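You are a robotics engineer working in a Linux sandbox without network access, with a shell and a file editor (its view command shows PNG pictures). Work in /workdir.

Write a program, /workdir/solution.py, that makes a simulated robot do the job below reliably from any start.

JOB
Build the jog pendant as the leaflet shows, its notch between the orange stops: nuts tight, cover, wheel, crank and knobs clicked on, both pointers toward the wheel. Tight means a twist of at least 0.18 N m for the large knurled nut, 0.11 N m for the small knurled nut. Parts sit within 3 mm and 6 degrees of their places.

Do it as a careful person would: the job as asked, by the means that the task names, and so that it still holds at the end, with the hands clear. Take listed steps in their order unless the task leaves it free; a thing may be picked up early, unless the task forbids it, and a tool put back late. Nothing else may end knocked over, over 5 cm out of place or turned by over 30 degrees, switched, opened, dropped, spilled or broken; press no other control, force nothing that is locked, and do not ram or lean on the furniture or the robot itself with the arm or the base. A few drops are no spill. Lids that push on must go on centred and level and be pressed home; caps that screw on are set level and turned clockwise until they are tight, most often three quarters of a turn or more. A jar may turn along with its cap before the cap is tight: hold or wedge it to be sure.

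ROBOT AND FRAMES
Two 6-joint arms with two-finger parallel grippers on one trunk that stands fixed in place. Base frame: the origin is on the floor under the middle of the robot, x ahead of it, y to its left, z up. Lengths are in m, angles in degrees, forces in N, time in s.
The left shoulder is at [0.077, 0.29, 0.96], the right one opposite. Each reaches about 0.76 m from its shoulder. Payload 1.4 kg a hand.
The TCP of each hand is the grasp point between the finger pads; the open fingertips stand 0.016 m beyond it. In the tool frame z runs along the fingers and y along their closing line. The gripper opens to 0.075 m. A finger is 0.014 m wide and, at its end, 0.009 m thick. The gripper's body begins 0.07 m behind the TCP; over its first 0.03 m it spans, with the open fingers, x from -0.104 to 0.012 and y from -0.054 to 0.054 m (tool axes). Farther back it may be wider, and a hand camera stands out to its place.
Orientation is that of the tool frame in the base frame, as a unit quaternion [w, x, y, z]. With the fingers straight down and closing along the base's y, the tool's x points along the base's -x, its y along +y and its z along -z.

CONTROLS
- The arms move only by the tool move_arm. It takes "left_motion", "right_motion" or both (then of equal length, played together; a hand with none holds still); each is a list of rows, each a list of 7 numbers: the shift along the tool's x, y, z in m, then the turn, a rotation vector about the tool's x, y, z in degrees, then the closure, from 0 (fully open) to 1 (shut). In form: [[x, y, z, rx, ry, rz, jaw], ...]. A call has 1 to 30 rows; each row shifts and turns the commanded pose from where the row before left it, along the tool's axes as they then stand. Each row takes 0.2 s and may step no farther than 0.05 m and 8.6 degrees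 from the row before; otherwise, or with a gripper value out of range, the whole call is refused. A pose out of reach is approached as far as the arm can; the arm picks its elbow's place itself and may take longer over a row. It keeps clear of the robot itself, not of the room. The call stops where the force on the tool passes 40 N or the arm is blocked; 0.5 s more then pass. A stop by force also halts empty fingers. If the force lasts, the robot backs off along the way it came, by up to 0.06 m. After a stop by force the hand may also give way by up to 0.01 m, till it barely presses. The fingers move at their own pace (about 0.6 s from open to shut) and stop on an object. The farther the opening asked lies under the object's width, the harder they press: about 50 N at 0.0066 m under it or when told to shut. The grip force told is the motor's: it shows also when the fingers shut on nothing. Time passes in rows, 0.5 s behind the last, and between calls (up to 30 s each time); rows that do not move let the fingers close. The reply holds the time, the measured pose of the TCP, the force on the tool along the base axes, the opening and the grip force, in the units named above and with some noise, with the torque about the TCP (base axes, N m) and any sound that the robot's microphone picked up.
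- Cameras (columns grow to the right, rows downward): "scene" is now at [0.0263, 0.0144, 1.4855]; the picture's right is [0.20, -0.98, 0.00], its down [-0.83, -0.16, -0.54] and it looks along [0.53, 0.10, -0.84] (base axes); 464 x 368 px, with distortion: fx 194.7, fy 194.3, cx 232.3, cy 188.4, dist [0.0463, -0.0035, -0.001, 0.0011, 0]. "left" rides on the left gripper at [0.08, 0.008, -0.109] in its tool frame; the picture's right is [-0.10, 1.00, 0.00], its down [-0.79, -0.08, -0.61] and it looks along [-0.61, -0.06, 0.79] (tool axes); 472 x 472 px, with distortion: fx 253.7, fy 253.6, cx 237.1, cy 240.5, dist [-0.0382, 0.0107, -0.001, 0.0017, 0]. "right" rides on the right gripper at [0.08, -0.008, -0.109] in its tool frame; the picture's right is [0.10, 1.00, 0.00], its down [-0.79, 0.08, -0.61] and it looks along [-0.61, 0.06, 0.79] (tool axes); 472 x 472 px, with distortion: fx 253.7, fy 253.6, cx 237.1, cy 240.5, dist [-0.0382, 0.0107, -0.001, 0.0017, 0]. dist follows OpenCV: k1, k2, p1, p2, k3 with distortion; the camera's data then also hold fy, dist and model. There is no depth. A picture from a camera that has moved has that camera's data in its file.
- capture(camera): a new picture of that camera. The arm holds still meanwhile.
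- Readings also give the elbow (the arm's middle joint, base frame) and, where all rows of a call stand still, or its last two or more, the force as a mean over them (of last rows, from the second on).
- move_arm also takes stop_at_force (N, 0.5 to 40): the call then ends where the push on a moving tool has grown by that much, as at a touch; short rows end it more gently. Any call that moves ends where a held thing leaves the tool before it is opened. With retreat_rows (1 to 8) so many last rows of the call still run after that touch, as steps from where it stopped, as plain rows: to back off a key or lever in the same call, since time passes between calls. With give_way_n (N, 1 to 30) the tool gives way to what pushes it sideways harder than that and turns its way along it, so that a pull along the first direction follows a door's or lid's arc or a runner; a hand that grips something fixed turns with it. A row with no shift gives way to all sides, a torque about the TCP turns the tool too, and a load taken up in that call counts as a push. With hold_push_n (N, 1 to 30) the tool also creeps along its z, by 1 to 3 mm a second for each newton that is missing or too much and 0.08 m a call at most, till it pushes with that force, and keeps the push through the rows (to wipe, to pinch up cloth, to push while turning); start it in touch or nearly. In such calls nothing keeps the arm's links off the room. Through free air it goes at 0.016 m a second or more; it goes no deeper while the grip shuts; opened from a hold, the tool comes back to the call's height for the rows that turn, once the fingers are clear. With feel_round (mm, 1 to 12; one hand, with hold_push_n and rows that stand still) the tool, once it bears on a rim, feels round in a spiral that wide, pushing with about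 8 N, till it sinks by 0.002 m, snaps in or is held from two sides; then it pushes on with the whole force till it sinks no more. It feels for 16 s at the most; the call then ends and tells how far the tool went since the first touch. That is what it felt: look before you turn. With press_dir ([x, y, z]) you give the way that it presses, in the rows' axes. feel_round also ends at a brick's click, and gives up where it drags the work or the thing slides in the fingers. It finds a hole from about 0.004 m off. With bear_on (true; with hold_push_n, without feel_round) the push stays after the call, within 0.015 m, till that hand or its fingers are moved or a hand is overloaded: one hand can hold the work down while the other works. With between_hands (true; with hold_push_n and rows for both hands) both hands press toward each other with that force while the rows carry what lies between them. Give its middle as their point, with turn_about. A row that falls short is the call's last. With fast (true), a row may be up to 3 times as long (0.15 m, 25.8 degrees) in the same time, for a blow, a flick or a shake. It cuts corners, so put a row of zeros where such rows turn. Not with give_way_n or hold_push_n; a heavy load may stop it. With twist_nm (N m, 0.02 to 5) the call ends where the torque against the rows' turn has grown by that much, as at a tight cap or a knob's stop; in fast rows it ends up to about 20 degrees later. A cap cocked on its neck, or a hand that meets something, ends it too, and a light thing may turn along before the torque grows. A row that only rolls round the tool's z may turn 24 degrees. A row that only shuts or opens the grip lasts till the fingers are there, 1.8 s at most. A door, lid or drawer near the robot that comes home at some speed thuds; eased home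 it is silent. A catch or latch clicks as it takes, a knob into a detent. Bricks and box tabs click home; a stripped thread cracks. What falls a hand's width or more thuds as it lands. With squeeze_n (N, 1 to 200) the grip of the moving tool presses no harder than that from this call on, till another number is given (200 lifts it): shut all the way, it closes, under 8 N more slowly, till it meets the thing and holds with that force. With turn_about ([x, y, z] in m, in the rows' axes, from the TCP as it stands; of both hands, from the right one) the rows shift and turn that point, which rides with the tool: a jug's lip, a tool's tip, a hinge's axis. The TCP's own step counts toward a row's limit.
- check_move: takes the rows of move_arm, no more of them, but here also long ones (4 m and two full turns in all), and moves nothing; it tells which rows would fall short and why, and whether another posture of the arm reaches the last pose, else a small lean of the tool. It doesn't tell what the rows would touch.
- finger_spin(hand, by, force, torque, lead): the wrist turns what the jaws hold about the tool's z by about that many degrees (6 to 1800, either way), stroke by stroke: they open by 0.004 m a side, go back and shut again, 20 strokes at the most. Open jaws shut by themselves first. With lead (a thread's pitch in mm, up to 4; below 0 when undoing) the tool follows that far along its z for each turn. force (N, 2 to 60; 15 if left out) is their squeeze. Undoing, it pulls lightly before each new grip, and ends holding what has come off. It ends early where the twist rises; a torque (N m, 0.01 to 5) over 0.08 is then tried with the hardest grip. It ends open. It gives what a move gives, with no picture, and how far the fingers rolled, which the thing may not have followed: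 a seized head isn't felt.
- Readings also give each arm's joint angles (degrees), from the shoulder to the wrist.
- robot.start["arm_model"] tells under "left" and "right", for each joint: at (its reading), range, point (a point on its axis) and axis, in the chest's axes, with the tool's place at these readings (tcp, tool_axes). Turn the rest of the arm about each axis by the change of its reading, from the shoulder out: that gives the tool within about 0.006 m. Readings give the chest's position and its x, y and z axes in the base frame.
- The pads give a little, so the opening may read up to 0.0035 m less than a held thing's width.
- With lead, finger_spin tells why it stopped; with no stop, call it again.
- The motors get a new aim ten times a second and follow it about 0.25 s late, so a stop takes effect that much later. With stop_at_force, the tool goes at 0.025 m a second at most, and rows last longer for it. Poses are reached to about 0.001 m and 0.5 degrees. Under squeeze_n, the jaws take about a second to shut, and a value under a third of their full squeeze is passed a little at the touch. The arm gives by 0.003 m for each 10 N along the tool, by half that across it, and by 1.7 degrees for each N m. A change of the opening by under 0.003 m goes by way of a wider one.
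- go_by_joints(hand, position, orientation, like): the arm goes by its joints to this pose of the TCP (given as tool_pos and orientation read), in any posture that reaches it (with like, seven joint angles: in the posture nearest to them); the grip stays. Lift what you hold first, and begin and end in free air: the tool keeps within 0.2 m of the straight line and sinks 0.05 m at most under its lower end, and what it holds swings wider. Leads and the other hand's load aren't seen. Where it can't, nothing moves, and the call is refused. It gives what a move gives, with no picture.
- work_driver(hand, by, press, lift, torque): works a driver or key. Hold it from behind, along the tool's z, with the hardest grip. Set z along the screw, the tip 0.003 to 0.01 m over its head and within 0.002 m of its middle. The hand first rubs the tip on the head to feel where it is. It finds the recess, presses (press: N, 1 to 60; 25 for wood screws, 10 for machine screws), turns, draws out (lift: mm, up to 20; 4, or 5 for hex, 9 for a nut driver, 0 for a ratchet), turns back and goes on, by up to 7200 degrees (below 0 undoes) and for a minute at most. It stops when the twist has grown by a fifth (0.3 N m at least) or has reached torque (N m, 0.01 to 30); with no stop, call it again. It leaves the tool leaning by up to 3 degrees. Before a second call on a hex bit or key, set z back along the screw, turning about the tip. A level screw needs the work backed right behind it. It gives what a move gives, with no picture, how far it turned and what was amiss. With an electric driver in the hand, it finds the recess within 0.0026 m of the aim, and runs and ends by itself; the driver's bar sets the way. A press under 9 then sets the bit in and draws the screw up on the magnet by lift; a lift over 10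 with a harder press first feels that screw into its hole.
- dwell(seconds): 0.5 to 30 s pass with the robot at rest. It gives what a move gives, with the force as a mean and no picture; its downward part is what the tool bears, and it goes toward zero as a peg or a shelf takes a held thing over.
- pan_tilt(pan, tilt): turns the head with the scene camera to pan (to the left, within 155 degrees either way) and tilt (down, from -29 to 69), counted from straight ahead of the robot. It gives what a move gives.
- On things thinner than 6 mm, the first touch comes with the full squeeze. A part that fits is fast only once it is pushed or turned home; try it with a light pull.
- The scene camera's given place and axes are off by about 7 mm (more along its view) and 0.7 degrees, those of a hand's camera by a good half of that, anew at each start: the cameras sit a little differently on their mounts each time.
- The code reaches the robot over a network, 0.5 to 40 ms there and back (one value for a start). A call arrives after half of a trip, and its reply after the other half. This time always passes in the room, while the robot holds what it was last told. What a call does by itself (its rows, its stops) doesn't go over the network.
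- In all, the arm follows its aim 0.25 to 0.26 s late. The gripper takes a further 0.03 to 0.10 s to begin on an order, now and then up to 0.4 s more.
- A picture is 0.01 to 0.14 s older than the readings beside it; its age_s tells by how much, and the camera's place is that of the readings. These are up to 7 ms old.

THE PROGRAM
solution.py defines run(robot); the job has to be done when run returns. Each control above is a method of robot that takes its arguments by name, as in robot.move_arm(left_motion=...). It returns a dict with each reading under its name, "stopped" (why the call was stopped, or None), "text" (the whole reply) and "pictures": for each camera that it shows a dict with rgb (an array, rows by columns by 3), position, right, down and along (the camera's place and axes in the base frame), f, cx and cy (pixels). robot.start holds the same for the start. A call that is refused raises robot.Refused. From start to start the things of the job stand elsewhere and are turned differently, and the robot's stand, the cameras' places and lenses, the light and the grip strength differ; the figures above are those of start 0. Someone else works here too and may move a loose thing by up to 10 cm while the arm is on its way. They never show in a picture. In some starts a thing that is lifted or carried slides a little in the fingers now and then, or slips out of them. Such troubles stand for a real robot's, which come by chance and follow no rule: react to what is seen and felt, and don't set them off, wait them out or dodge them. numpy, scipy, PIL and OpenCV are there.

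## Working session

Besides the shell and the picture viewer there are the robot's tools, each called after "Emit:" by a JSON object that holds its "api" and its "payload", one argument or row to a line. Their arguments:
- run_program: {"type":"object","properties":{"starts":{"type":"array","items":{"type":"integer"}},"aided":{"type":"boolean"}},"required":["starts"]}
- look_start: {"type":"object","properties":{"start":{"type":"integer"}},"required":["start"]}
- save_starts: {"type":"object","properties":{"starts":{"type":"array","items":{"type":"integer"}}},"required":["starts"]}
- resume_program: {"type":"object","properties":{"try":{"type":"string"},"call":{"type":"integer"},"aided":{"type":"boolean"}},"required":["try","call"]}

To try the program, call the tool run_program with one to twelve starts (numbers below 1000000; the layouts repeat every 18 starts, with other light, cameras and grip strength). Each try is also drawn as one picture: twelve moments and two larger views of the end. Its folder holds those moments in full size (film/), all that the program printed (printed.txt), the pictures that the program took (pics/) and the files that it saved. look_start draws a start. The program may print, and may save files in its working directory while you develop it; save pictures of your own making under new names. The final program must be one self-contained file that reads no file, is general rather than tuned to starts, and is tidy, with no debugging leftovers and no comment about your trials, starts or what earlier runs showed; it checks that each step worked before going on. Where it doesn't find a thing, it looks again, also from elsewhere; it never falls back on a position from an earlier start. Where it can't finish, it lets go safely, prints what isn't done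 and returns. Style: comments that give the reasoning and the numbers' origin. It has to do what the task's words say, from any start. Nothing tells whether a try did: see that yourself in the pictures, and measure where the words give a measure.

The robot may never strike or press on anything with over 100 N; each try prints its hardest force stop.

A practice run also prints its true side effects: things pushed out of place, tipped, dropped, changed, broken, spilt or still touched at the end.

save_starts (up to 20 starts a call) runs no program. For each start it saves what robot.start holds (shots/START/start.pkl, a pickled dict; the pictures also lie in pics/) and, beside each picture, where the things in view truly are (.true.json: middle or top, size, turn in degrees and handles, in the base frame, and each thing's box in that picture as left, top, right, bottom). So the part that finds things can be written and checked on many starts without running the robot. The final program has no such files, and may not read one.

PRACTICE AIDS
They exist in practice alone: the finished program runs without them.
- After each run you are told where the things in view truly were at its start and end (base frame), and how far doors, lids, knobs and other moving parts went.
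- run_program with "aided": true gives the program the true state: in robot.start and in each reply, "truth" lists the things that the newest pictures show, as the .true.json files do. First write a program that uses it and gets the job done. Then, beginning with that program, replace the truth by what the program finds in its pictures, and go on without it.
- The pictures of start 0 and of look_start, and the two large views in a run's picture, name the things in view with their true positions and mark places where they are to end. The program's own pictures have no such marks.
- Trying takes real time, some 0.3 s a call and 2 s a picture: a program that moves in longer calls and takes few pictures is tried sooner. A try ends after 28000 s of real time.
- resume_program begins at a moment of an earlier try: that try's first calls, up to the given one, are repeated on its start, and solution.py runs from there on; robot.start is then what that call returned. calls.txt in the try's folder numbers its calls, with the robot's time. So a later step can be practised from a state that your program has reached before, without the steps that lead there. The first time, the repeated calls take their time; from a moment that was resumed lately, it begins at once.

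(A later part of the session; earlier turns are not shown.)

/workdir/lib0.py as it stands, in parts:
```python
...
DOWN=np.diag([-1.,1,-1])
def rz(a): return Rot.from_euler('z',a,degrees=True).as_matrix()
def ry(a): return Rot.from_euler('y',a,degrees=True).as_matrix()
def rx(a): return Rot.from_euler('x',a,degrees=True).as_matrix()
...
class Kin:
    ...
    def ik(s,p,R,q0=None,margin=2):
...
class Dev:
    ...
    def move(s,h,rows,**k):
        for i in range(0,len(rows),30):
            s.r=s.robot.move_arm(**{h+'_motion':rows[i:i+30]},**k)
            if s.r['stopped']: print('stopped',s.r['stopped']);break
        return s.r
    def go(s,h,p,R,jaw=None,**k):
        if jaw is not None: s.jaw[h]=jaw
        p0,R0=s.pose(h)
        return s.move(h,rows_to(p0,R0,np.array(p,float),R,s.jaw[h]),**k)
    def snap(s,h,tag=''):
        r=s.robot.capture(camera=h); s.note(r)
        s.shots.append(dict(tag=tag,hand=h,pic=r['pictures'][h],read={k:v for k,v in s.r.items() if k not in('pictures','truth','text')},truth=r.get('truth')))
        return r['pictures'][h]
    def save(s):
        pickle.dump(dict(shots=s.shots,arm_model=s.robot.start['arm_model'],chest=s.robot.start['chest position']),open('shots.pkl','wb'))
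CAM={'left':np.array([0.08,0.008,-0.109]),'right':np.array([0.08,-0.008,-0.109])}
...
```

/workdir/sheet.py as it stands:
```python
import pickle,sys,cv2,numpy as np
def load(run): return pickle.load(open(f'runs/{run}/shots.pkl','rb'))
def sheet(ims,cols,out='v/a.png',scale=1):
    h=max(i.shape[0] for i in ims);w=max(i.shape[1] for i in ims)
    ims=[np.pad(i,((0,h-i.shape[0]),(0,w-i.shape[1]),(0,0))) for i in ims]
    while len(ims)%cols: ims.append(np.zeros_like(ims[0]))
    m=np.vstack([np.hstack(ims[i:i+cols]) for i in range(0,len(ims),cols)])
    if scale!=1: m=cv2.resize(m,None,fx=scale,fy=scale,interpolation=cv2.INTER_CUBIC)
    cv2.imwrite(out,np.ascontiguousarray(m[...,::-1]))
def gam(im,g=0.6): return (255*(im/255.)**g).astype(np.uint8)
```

View /workdir/v/a.png

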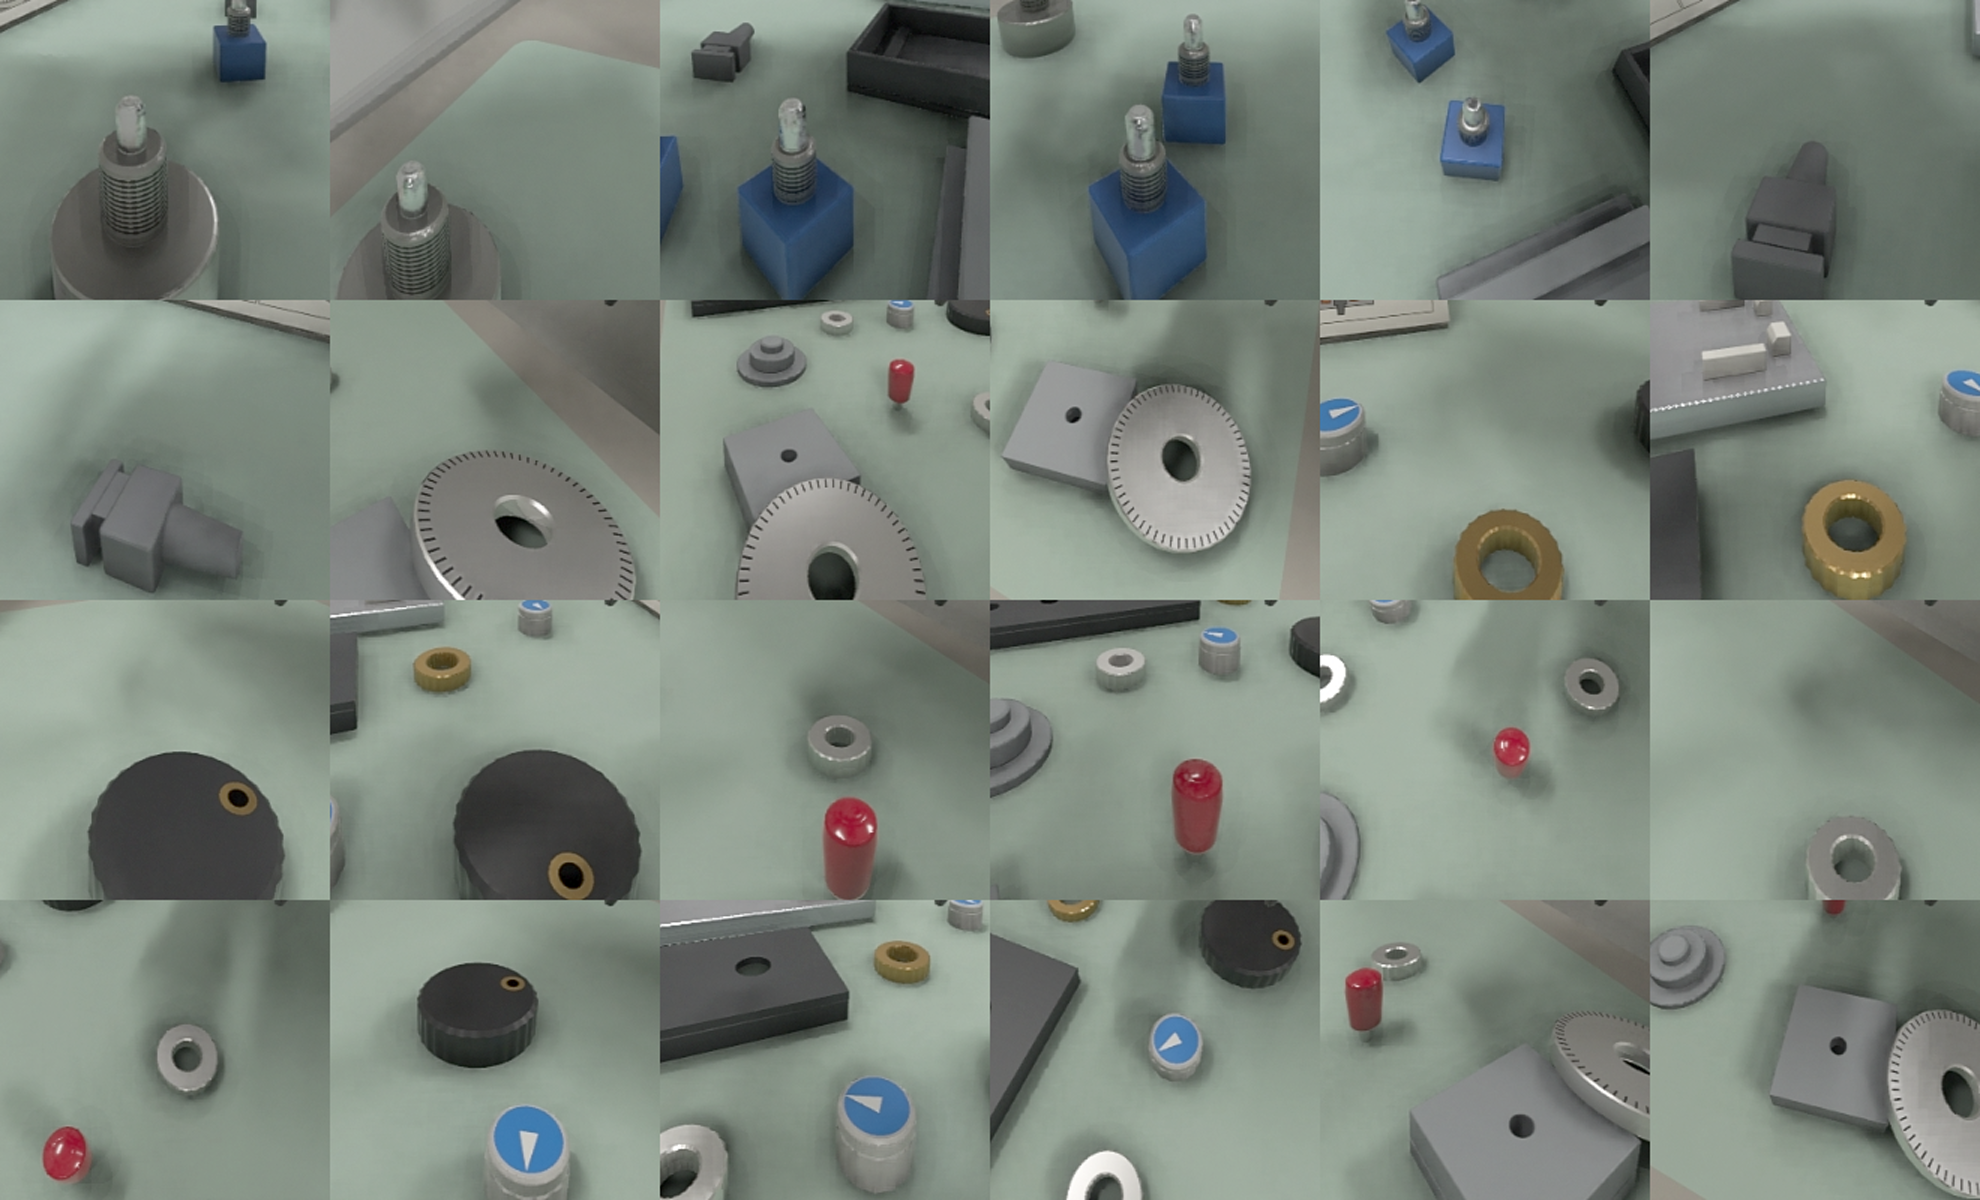

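View /workdir/v/b.png

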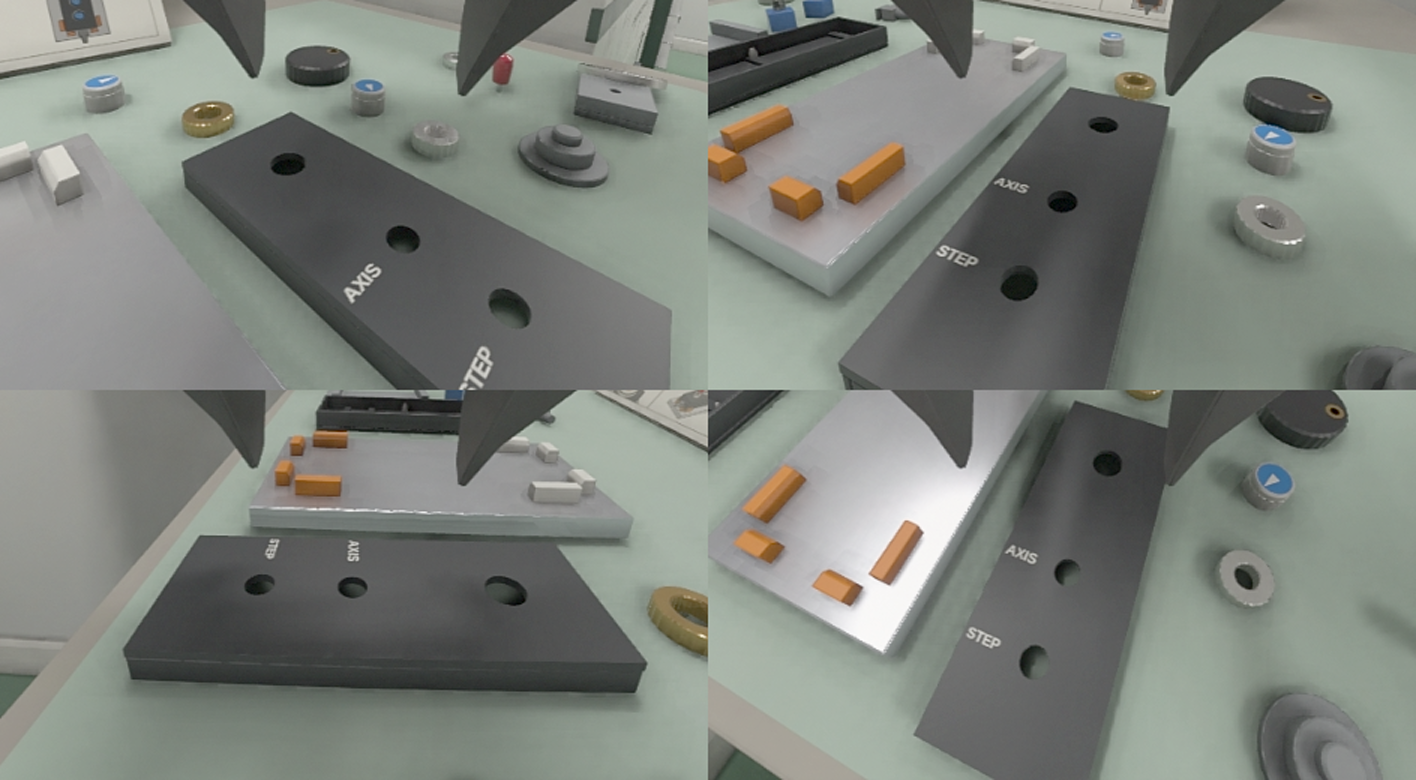

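```bash
cd /workdir
cat lib0.py > solution.py; cat >> solution.py <<'EOF'
def run(robot):
    d=Dev(robot)
    t0=time.time()
    park={'left':[0.22,0.33,0.96],'right':[0.22,-0.36,0.96]}
    for h in park: d.go(h,park[h],DOWN)
    d.snap('scene')
    c=np.array([t for t in d.last_truth if t['name']=='assembly cradle'][0]['centre'])
    rng=np.random.default_rng(int(c[1]*1000))
    for h in('left','right'):
        d.go(h,c+[0,0.10 if h=='left' else -0.15,0.15],DOWN)
        for j in (0,0.25,0.5,0.75,1.0,0.0):
            d.jaw[h]=j
            d.move(h,[[0,0,0,0,0,0,j]]*2); d.snap(h,'jaw')
        n=0
        while n<36:
            p=c+[rng.uniform(-0.08,0.15),rng.uniform(-0.15,0.2),rng.uniform(0.07,0.2)]
            if n%3==0: p=c+[rng.uniform(-0.05,0.08),rng.uniform(-0.03,0.03),rng.uniform(0.06,0.09)]
            R=rz(rng.uniform(-130,130))@ry(-rng.uniform(-10,25))@rx(rng.uniform(-10,10))@DOWN
            q=d.kin[h].ik(p,R,d.q(h),margin=6)
            if q is None or abs(q[5]-d.q(h)[5])>130: continue
            v=R.T@(c-p)-CAM[h]; v/=np.linalg.norm(v)
            if v@np.array([-0.3,0,0.954])<0.93: continue
            d.go(h,p,R); d.snap(h,'cal'); n+=1
        d.go(h,c+[0,0.10 if h=='left' else -0.15,0.15],DOWN)
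        d.go(h,park[h],DOWN)
    d.save()
    print(t0,time.time()-t0)
EOF
```

```text
(no output)
```

Emit:
{"api": "run_program", "payload": {
  "starts": [0,5,10],
  "aided": true
}}

```text
start 0: the program crashed; ended at 3 s after 3 calls; force stops 0; side effects: none; picture: runs/007_start0/film.png
truly, at the start (base frame, m): back shell middle [0.497, 0.197, 0.749], turned -94.0 degrees; circuit board middle [0.616, 0.274, 0.749], turned 23.0 degrees; round encoder middle [0.598, 0.035, 0.763], turned -24.0 degrees; rotary switch middle [0.663, 0.052, 0.76], turned -23.0 degrees; rotary switch middle [0.478, 0.364, 0.76], turned -60.0 degrees; cable gland middle [0.423, 0.379, 0.747], turned 69.0 degrees; scale ring middle [0.393, -0.11, 0.745], turned -97.0 degrees; front cover middle [0.448, -0.022, 0.746], turned -87.0 degrees; large knurled nut middle [0.429, -0.113, 0.748], turned 62.0 degrees; hand wheel middle [0.513, -0.101, 0.747], turned -82.0 degrees; small knurled nut middle [0.462, -0.16, 0.744], turned -20.0 degrees; small knurled nut middle [0.533, -0.179, 0.744], turned -121.0 degrees; selector knob middle [0.561, -0.014, 0.748], turned -85.0 degrees; selector knob middle [0.661, 0.006, 0.748], turned -90.0 degrees; assembly cradle middle [0.45, 0.08, 0.752], turned -90.0 degrees; handwheel pendant middle [0.46, -0.668, 1.022], turned -94.0 degrees
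truly, at the end (base frame, m): back shell middle [0.497, 0.197, 0.749], turned -94.0 degrees; circuit board middle [0.616, 0.274, 0.749], turned 23.0 degrees; round encoder middle [0.598, 0.035, 0.763], turned -24.0 degrees; rotary switch middle [0.663, 0.052, 0.76], turned -23.0 degrees; rotary switch middle [0.478, 0.364, 0.76], turned -60.0 degrees; cable gland middle [0.423, 0.379, 0.747], turned 69.0 degrees; scale ring middle [0.393, -0.11, 0.745], turned -97.0 degrees; front cover middle [0.448, -0.022, 0.746], turned -87.0 degrees; large knurled nut middle [0.429, -0.113, 0.748], turned 62.0 degrees; hand wheel middle [0.513, -0.101, 0.747], turned -82.0 degrees; small knurled nut middle [0.462, -0.16, 0.744], turned -20.0 degrees; small knurled nut middle [0.533, -0.179, 0.744], turned -121.0 degrees; selector knob middle [0.561, -0.014, 0.748], turned -85.0 degrees; selector knob middle [0.661, 0.006, 0.748], turned -90.0 degrees; board rest middle [0.425, 0.29, 0.748], turned -90.0 degrees; crank block middle [0.38, -0.21, 0.747], turned -90.0 degrees
Traceback (most recent call last):
  File "solution.py", line 84, in run
    c=np.array([t for t in d.last_truth if t['name']=='assembly cradle'][0]['centre'])
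               ~~~~~~~~~~~~~~~~~~~~~~~~~~~~~~~~~~~~~~~~~~~~~~~~~~~~~~~~~^^^
IndexError: list index out of range

start 5: the program crashed; ended at 3 s after 3 calls; force stops 0; side effects: none; picture: runs/007_start5/film.png
truly, at the start (base frame, m): back shell middle [0.39, 0.247, 0.749], turned -100.0 degrees; circuit board middle [0.395, 0.4, 0.762], turned -133.0 degrees; round encoder middle [0.526, 0.483, 0.763], turned -7.0 degrees; rotary switch middle [0.524, 0.233, 0.76], turned 132.0 degrees; cable gland middle [0.547, 0.351, 0.747], turned -97.0 degrees; scale ring middle [0.563, -0.16, 0.743], turned -112.0 degrees; front cover middle [0.402, 0.019, 0.746], turned -88.0 degrees; large knurled nut middle [0.407, -0.092, 0.744], turned 103.0 degrees; hand wheel middle [0.48, -0.075, 0.747], turned 59.0 degrees; crank handle middle [0.528, 0.12, 0.753], turned 140.0 degrees; small knurled nut middle [0.405, -0.193, 0.744], turned -79.0 degrees; small knurled nut middle [0.481, -0.217, 0.744], turned 121.0 degrees; selector knob middle [0.513, 0.038, 0.748], turned -102.0 degrees; selector knob middle [0.576, 0.048, 0.748], turned -90.0 degrees; handwheel pendant middle [0.41, -0.618, 1.022], turned -94.0 degrees; assembly cradle middle [0.4, 0.13, 0.752], turned -90.0 degrees
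truly, at the end (base frame, m): back shell middle [0.39, 0.247, 0.749], turned -100.0 degrees; circuit board middle [0.395, 0.4, 0.762], turned -133.0 degrees; round encoder middle [0.526, 0.483, 0.763], turned -7.0 degrees; rotary switch middle [0.549, 0.421, 0.76], turned 86.0 degrees; rotary switch middle [0.524, 0.233, 0.76], turned 132.0 degrees; cable gland middle [0.547, 0.351, 0.747], turned -97.0 degrees; scale ring middle [0.563, -0.16, 0.743], turned -112.0 degrees; front cover middle [0.402, 0.019, 0.746], turned -88.0 degrees; large knurled nut middle [0.407, -0.092, 0.744], turned 103.0 degrees; hand wheel middle [0.48, -0.075, 0.747], turned 59.0 degrees; crank handle middle [0.528, 0.12, 0.753], turned 140.0 degrees; small knurled nut middle [0.405, -0.193, 0.744], turned -79.0 degrees; small knurled nut middle [0.481, -0.217, 0.744], turned 121.0 degrees; selector knob middle [0.513, 0.038, 0.748], turned -102.0 degrees; selector knob middle [0.576, 0.048, 0.748], turned -90.0 degrees; board rest middle [0.354, 0.348, 0.748], turned -82.0 degrees
Traceback (most recent call last):
  File "solution.py", line 84, in run
    c=np.array([t for t in d.last_truth if t['name']=='assembly cradle'][0]['centre'])
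               ~~~~~~~~~~~~~~~~~~~~~~~~~~~~~~~~~~~~~~~~~~~~~~~~~~~~~~~~~^^^
IndexError: list index out of range

start 10: the program crashed; ended at 3 s after 3 calls; force stops 0; side effects: none; picture: runs/007_start10/film.png
truly, at the start (base frame, m): back shell middle [0.415, 0.293, 0.749], turned -83.0 degrees; circuit board middle [0.569, 0.403, 0.749], turned -173.0 degrees; round encoder middle [0.588, 0.211, 0.763], turned 67.0 degrees; rotary switch middle [0.613, 0.285, 0.76], turned -8.0 degrees; rotary switch middle [0.542, 0.548, 0.76], turned -55.0 degrees; cable gland middle [0.422, 0.491, 0.747], turned -48.0 degrees; scale ring middle [0.381, 0.08, 0.756], turned -111.0 degrees; front cover middle [0.412, 0.063, 0.746], turned -94.0 degrees; large knurled nut middle [0.442, -0.041, 0.744], turned -103.0 degrees; hand wheel middle [0.557, -0.041, 0.747], turned -116.0 degrees; crank handle middle [0.459, -0.101, 0.753], turned -172.0 degrees; small knurled nut middle [0.448, -0.153, 0.744], turned -81.0 degrees; small knurled nut middle [0.51, -0.164, 0.744], turned 50.0 degrees; selector knob middle [0.606, 0.123, 0.748], turned -71.0 degrees; selector knob middle [0.54, 0.098, 0.748], turned -84.0 degrees; step knob middle [0.402, -0.558, 1.001], turned to -0.0 degrees (shut 0.0, open -90.0)
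truly, at the end (base frame, m): back shell middle [0.415, 0.293, 0.749], turned -83.0 degrees; circuit board middle [0.569, 0.403, 0.749], turned -173.0 degrees; round encoder middle [0.588, 0.211, 0.763], turned 67.0 degrees; rotary switch middle [0.613, 0.285, 0.76], turned -8.0 degrees; rotary switch middle [0.542, 0.548, 0.76], turned -55.0 degrees; cable gland middle [0.422, 0.491, 0.747], turned -48.0 degrees; scale ring middle [0.381, 0.08, 0.756], turned -111.0 degrees; front cover middle [0.412, 0.063, 0.746], turned -94.0 degrees; large knurled nut middle [0.442, -0.041, 0.744], turned -103.0 degrees; hand wheel middle [0.557, -0.041, 0.747], turned -116.0 degrees; crank handle middle [0.459, -0.101, 0.753], turned -172.0 degrees; small knurled nut middle [0.448, -0.153, 0.744], turned -81.0 degrees; small knurled nut middle [0.51, -0.164, 0.744], turned 50.0 degrees; selector knob middle [0.606, 0.123, 0.748], turned -71.0 degrees; selector knob middle [0.54, 0.098, 0.748], turned -84.0 degrees; step knob middle [0.402, -0.558, 1.001], turned to -0.0 degrees (shut 0.0, open -90.0)
truly, parts that move: step knob turns from 0 (shut) to -90 (open) degrees: -0 at the start, -0 to -0 on the way, -0 at the end
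Traceback (most recent call last):
  File "solution.py", line 84, in run
    c=np.array([t for t in d.last_truth if t['name']=='assembly cradle'][0]['centre'])
               ~~~~~~~~~~~~~~~~~~~~~~~~~~~~~~~~~~~~~~~~~~~~~~~~~~~~~~~~~^^^
IndexError: list index out of range
```

```bash
cd /workdir; ls runs
```

```text
002_start1
003_start0
004_start0
005_start0
006_start1
007_start0
007_start10
007_start5
```

```bash
cd /workdir; cat >> lib0.py <<'EOF'
def rough_cradle(pic):
    im=pic['rgb'].astype(float)
    m=(im[...,0]>1.5*im[...,1])&(im[...,1]>1.25*im[...,2])&(im[...,0]>60)
    v,u=np.nonzero(m)
    K=np.array([[pic['f'],0,pic['cx']],[0,pic['fy'],pic['cy']],[0,0,1]])
    xy=cv2.undistortPoints(np.c_[u,v].astype(float)[:,None],K,np.array(pic['dist']))[:,0]
    ray=xy[:,:1]*pic['right']+xy[:,1:]*pic['down']+pic['along']
    P=pic['position']+ray*((0.76-pic['position'][2])/ray[:,2:])
    P=P[(P[:,0]>0.2)&(P[:,0]<0.5)&(P[:,1]>-0.1)&(P[:,1]<0.3)]
    return np.array([P[:,0].mean()+0.07,P[:,1].mean(),0.752])
EOF
python3 - <<'EOF'
s=open('/workdir/solution.py').read()
s=s[s.index('def run(robot)'):]
s=s.replace("""    d.snap('scene')
    c=np.array([t for t in d.last_truth if t['name']=='assembly cradle'][0]['centre'])""","""    c=rough_cradle(d.snap('scene')); print(c)""")
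open('/workdir/solution.py','w').write(open('/workdir/lib0.py').read()+s)
EOF
```

```text
(no output)
```

Emit:
{"api": "run_program", "payload": {
  "starts": [0,5,10]
}}

```text
start 0: the program ran to its end; ended at 198 s after 177 calls; force stops 0; side effects: none; picture: runs/008_start0/film.png
truly, at the start (base frame, m): back shell middle [0.497, 0.197, 0.749], turned -94.0 degrees; circuit board middle [0.616, 0.274, 0.749], turned 23.0 degrees; round encoder middle [0.598, 0.035, 0.763], turned -24.0 degrees; rotary switch middle [0.663, 0.052, 0.76], turned -23.0 degrees; rotary switch middle [0.478, 0.364, 0.76], turned -60.0 degrees; cable gland middle [0.423, 0.379, 0.747], turned 69.0 degrees; scale ring middle [0.393, -0.11, 0.745], turned -97.0 degrees; front cover middle [0.448, -0.022, 0.746], turned -87.0 degrees; large knurled nut middle [0.429, -0.113, 0.748], turned 62.0 degrees; hand wheel middle [0.513, -0.101, 0.747], turned -82.0 degrees; small knurled nut middle [0.462, -0.16, 0.744], turned -20.0 degrees; small knurled nut middle [0.533, -0.179, 0.744], turned -121.0 degrees; selector knob middle [0.561, -0.014, 0.748], turned -85.0 degrees; selector knob middle [0.661, 0.006, 0.748], turned -90.0 degrees; assembly cradle middle [0.45, 0.08, 0.752], turned -90.0 degrees; handwheel pendant middle [0.46, -0.668, 1.022], turned -94.0 degrees
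truly, at the end (base frame, m): back shell middle [0.497, 0.197, 0.749], turned -94.0 degrees; circuit board middle [0.616, 0.274, 0.749], turned 23.0 degrees; round encoder middle [0.598, 0.035, 0.763], turned -24.0 degrees; rotary switch middle [0.663, 0.052, 0.76], turned -23.0 degrees; rotary switch middle [0.478, 0.364, 0.76], turned -60.0 degrees; cable gland middle [0.423, 0.379, 0.747], turned 69.0 degrees; scale ring middle [0.393, -0.11, 0.745], turned -97.0 degrees; front cover middle [0.448, -0.022, 0.746], turned -87.0 degrees; large knurled nut middle [0.429, -0.113, 0.748], turned 62.0 degrees; hand wheel middle [0.513, -0.101, 0.747], turned -82.0 degrees; small knurled nut middle [0.462, -0.16, 0.744], turned -20.0 degrees; small knurled nut middle [0.533, -0.179, 0.744], turned -121.0 degrees; selector knob middle [0.561, -0.014, 0.748], turned -85.0 degrees; selector knob middle [0.661, 0.006, 0.748], turned -90.0 degrees; board rest middle [0.425, 0.29, 0.748], turned -90.0 degrees; crank block middle [0.38, -0.21, 0.747], turned -90.0 degrees
[0.44409117 0.07698503 0.752     ]
1797834625.957157 153.17774033546448

start 5: the program ran to its end; ended at 219 s after 177 calls; force stops 0; side effects: none; picture: runs/008_start5/film.png
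truly, at the start (base frame, m): back shell middle [0.39, 0.247, 0.749], turned -100.0 degrees; circuit board middle [0.395, 0.4, 0.762], turned -133.0 degrees; round encoder middle [0.526, 0.483, 0.763], turned -7.0 degrees; rotary switch middle [0.524, 0.233, 0.76], turned 132.0 degrees; cable gland middle [0.547, 0.351, 0.747], turned -97.0 degrees; scale ring middle [0.563, -0.16, 0.743], turned -112.0 degrees; front cover middle [0.402, 0.019, 0.746], turned -88.0 degrees; large knurled nut middle [0.407, -0.092, 0.744], turned 103.0 degrees; hand wheel middle [0.48, -0.075, 0.747], turned 59.0 degrees; crank handle middle [0.528, 0.12, 0.753], turned 140.0 degrees; small knurled nut middle [0.405, -0.193, 0.744], turned -79.0 degrees; small knurled nut middle [0.481, -0.217, 0.744], turned 121.0 degrees; selector knob middle [0.513, 0.038, 0.748], turned -102.0 degrees; selector knob middle [0.576, 0.048, 0.748], turned -90.0 degrees; handwheel pendant middle [0.41, -0.618, 1.022], turned -94.0 degrees; assembly cradle middle [0.4, 0.13, 0.752], turned -90.0 degrees
truly, at the end (base frame, m): back shell middle [0.39, 0.247, 0.749], turned -100.0 degrees; circuit board middle [0.395, 0.4, 0.762], turned -133.0 degrees; round encoder middle [0.526, 0.483, 0.763], turned -7.0 degrees; rotary switch middle [0.549, 0.421, 0.76], turned 86.0 degrees; rotary switch middle [0.524, 0.233, 0.76], turned 132.0 degrees; cable gland middle [0.547, 0.351, 0.747], turned -97.0 degrees; scale ring middle [0.563, -0.16, 0.743], turned -112.0 degrees; front cover middle [0.402, 0.019, 0.746], turned -88.0 degrees; large knurled nut middle [0.407, -0.092, 0.744], turned 103.0 degrees; hand wheel middle [0.48, -0.075, 0.747], turned 59.0 degrees; crank handle middle [0.528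, 0.12, 0.753], turned 140.0 degrees; small knurled nut middle [0.405, -0.193, 0.744], turned -79.0 degrees; small knurled nut middle [0.481, -0.217, 0.744], turned 121.0 degrees; selector knob middle [0.513, 0.038, 0.748], turned -102.0 degrees; selector knob middle [0.576, 0.048, 0.748], turned -90.0 degrees; board rest middle [0.354, 0.348, 0.748], turned -82.0 degrees
[0.41521415 0.16822025 0.752     ]
1797834626.0236878 185.72766780853271

start 10: the program ran to its end; ended at 285 s after 177 calls; force stops 0; side effects: none; picture: runs/008_start10/film.png
truly, at the start (base frame, m): back shell middle [0.415, 0.293, 0.749], turned -83.0 degrees; circuit board middle [0.569, 0.403, 0.749], turned -173.0 degrees; round encoder middle [0.588, 0.211, 0.763], turned 67.0 degrees; rotary switch middle [0.613, 0.285, 0.76], turned -8.0 degrees; rotary switch middle [0.542, 0.548, 0.76], turned -55.0 degrees; cable gland middle [0.422, 0.491, 0.747], turned -48.0 degrees; scale ring middle [0.381, 0.08, 0.756], turned -111.0 degrees; front cover middle [0.412, 0.063, 0.746], turned -94.0 degrees; large knurled nut middle [0.442, -0.041, 0.744], turned -103.0 degrees; hand wheel middle [0.557, -0.041, 0.747], turned -116.0 degrees; crank handle middle [0.459, -0.101, 0.753], turned -172.0 degrees; small knurled nut middle [0.448, -0.153, 0.744], turned -81.0 degrees; small knurled nut middle [0.51, -0.164, 0.744], turned 50.0 degrees; selector knob middle [0.606, 0.123, 0.748], turned -71.0 degrees; selector knob middle [0.54, 0.098, 0.748], turned -84.0 degrees; step knob middle [0.402, -0.558, 1.001], turned to -0.0 degrees (shut 0.0, open -90.0)
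truly, at the end (base frame, m): back shell middle [0.415, 0.293, 0.749], turned -83.0 degrees; circuit board middle [0.569, 0.403, 0.749], turned -173.0 degrees; round encoder middle [0.588, 0.211, 0.763], turned 67.0 degrees; rotary switch middle [0.613, 0.285, 0.76], turned -8.0 degrees; rotary switch middle [0.542, 0.548, 0.76], turned -55.0 degrees; scale ring middle [0.381, 0.08, 0.756], turned -111.0 degrees; front cover middle [0.412, 0.063, 0.746], turned -94.0 degrees; large knurled nut middle [0.442, -0.041, 0.744], turned -103.0 degrees; hand wheel middle [0.557, -0.041, 0.747], turned -116.0 degrees; small knurled nut middle [0.448, -0.153, 0.744], turned -81.0 degrees; small knurled nut middle [0.51, -0.164, 0.744], turned 50.0 degrees; selector knob middle [0.606, 0.123, 0.748], turned -71.0 degrees; selector knob middle [0.54, 0.098, 0.748], turned -84.0 degrees; step knob middle [0.402, -0.558, 1.001], turned to -0.0 degrees (shut 0.0, open -90.0); axis knob middle [0.431, -0.556, 1.03], turned to -0.0 degrees (shut 0.0, open -135.0); board rest middle [0.425, 0.39, 0.748], turned -90.0 degrees
truly, parts that move: step knob turns from 0 (shut) to -90 (open) degrees: -0 at the start, -0 to -0 on the way, -0 at the end; axis knob turns from 0 (shut) to -135 (open) degrees: -0 at the start, -0 to -0 on the way, -0 at the end
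[0.44216385 0.18018305 0.752     ]
1797834626.401609 271.67168641090393
```

```bash
cd /workdir; ls runs
```

```text
002_start1
003_start0
004_start0
005_start0
006_start1
007_start0
007_start10
007_start5
008_start0
008_start10
008_start5
```

```bash
cd /workdir; python3 -c "
from sheet import *
D=load('008_start0')
S=D['shots']
print([(s['hand'],s['read'][s['hand']+'_opening']) for s in S if s['tag']=='jaw'])
sheet([gam(S[i]['pic']['rgb'],0.55) for i in (1,3,5,7,10,13)],3,scale=1.4)
"
```

```text
[('left', 0.075), ('left', 0.056), ('left', 0.0381), ('left', 0.0191), ('left', 0.0), ('left', 0.075), ('right', 0.0747), ('right', 0.0561), ('right', 0.0382), ('right', 0.0189), ('right', 0.0), ('right', 0.0745)]
```

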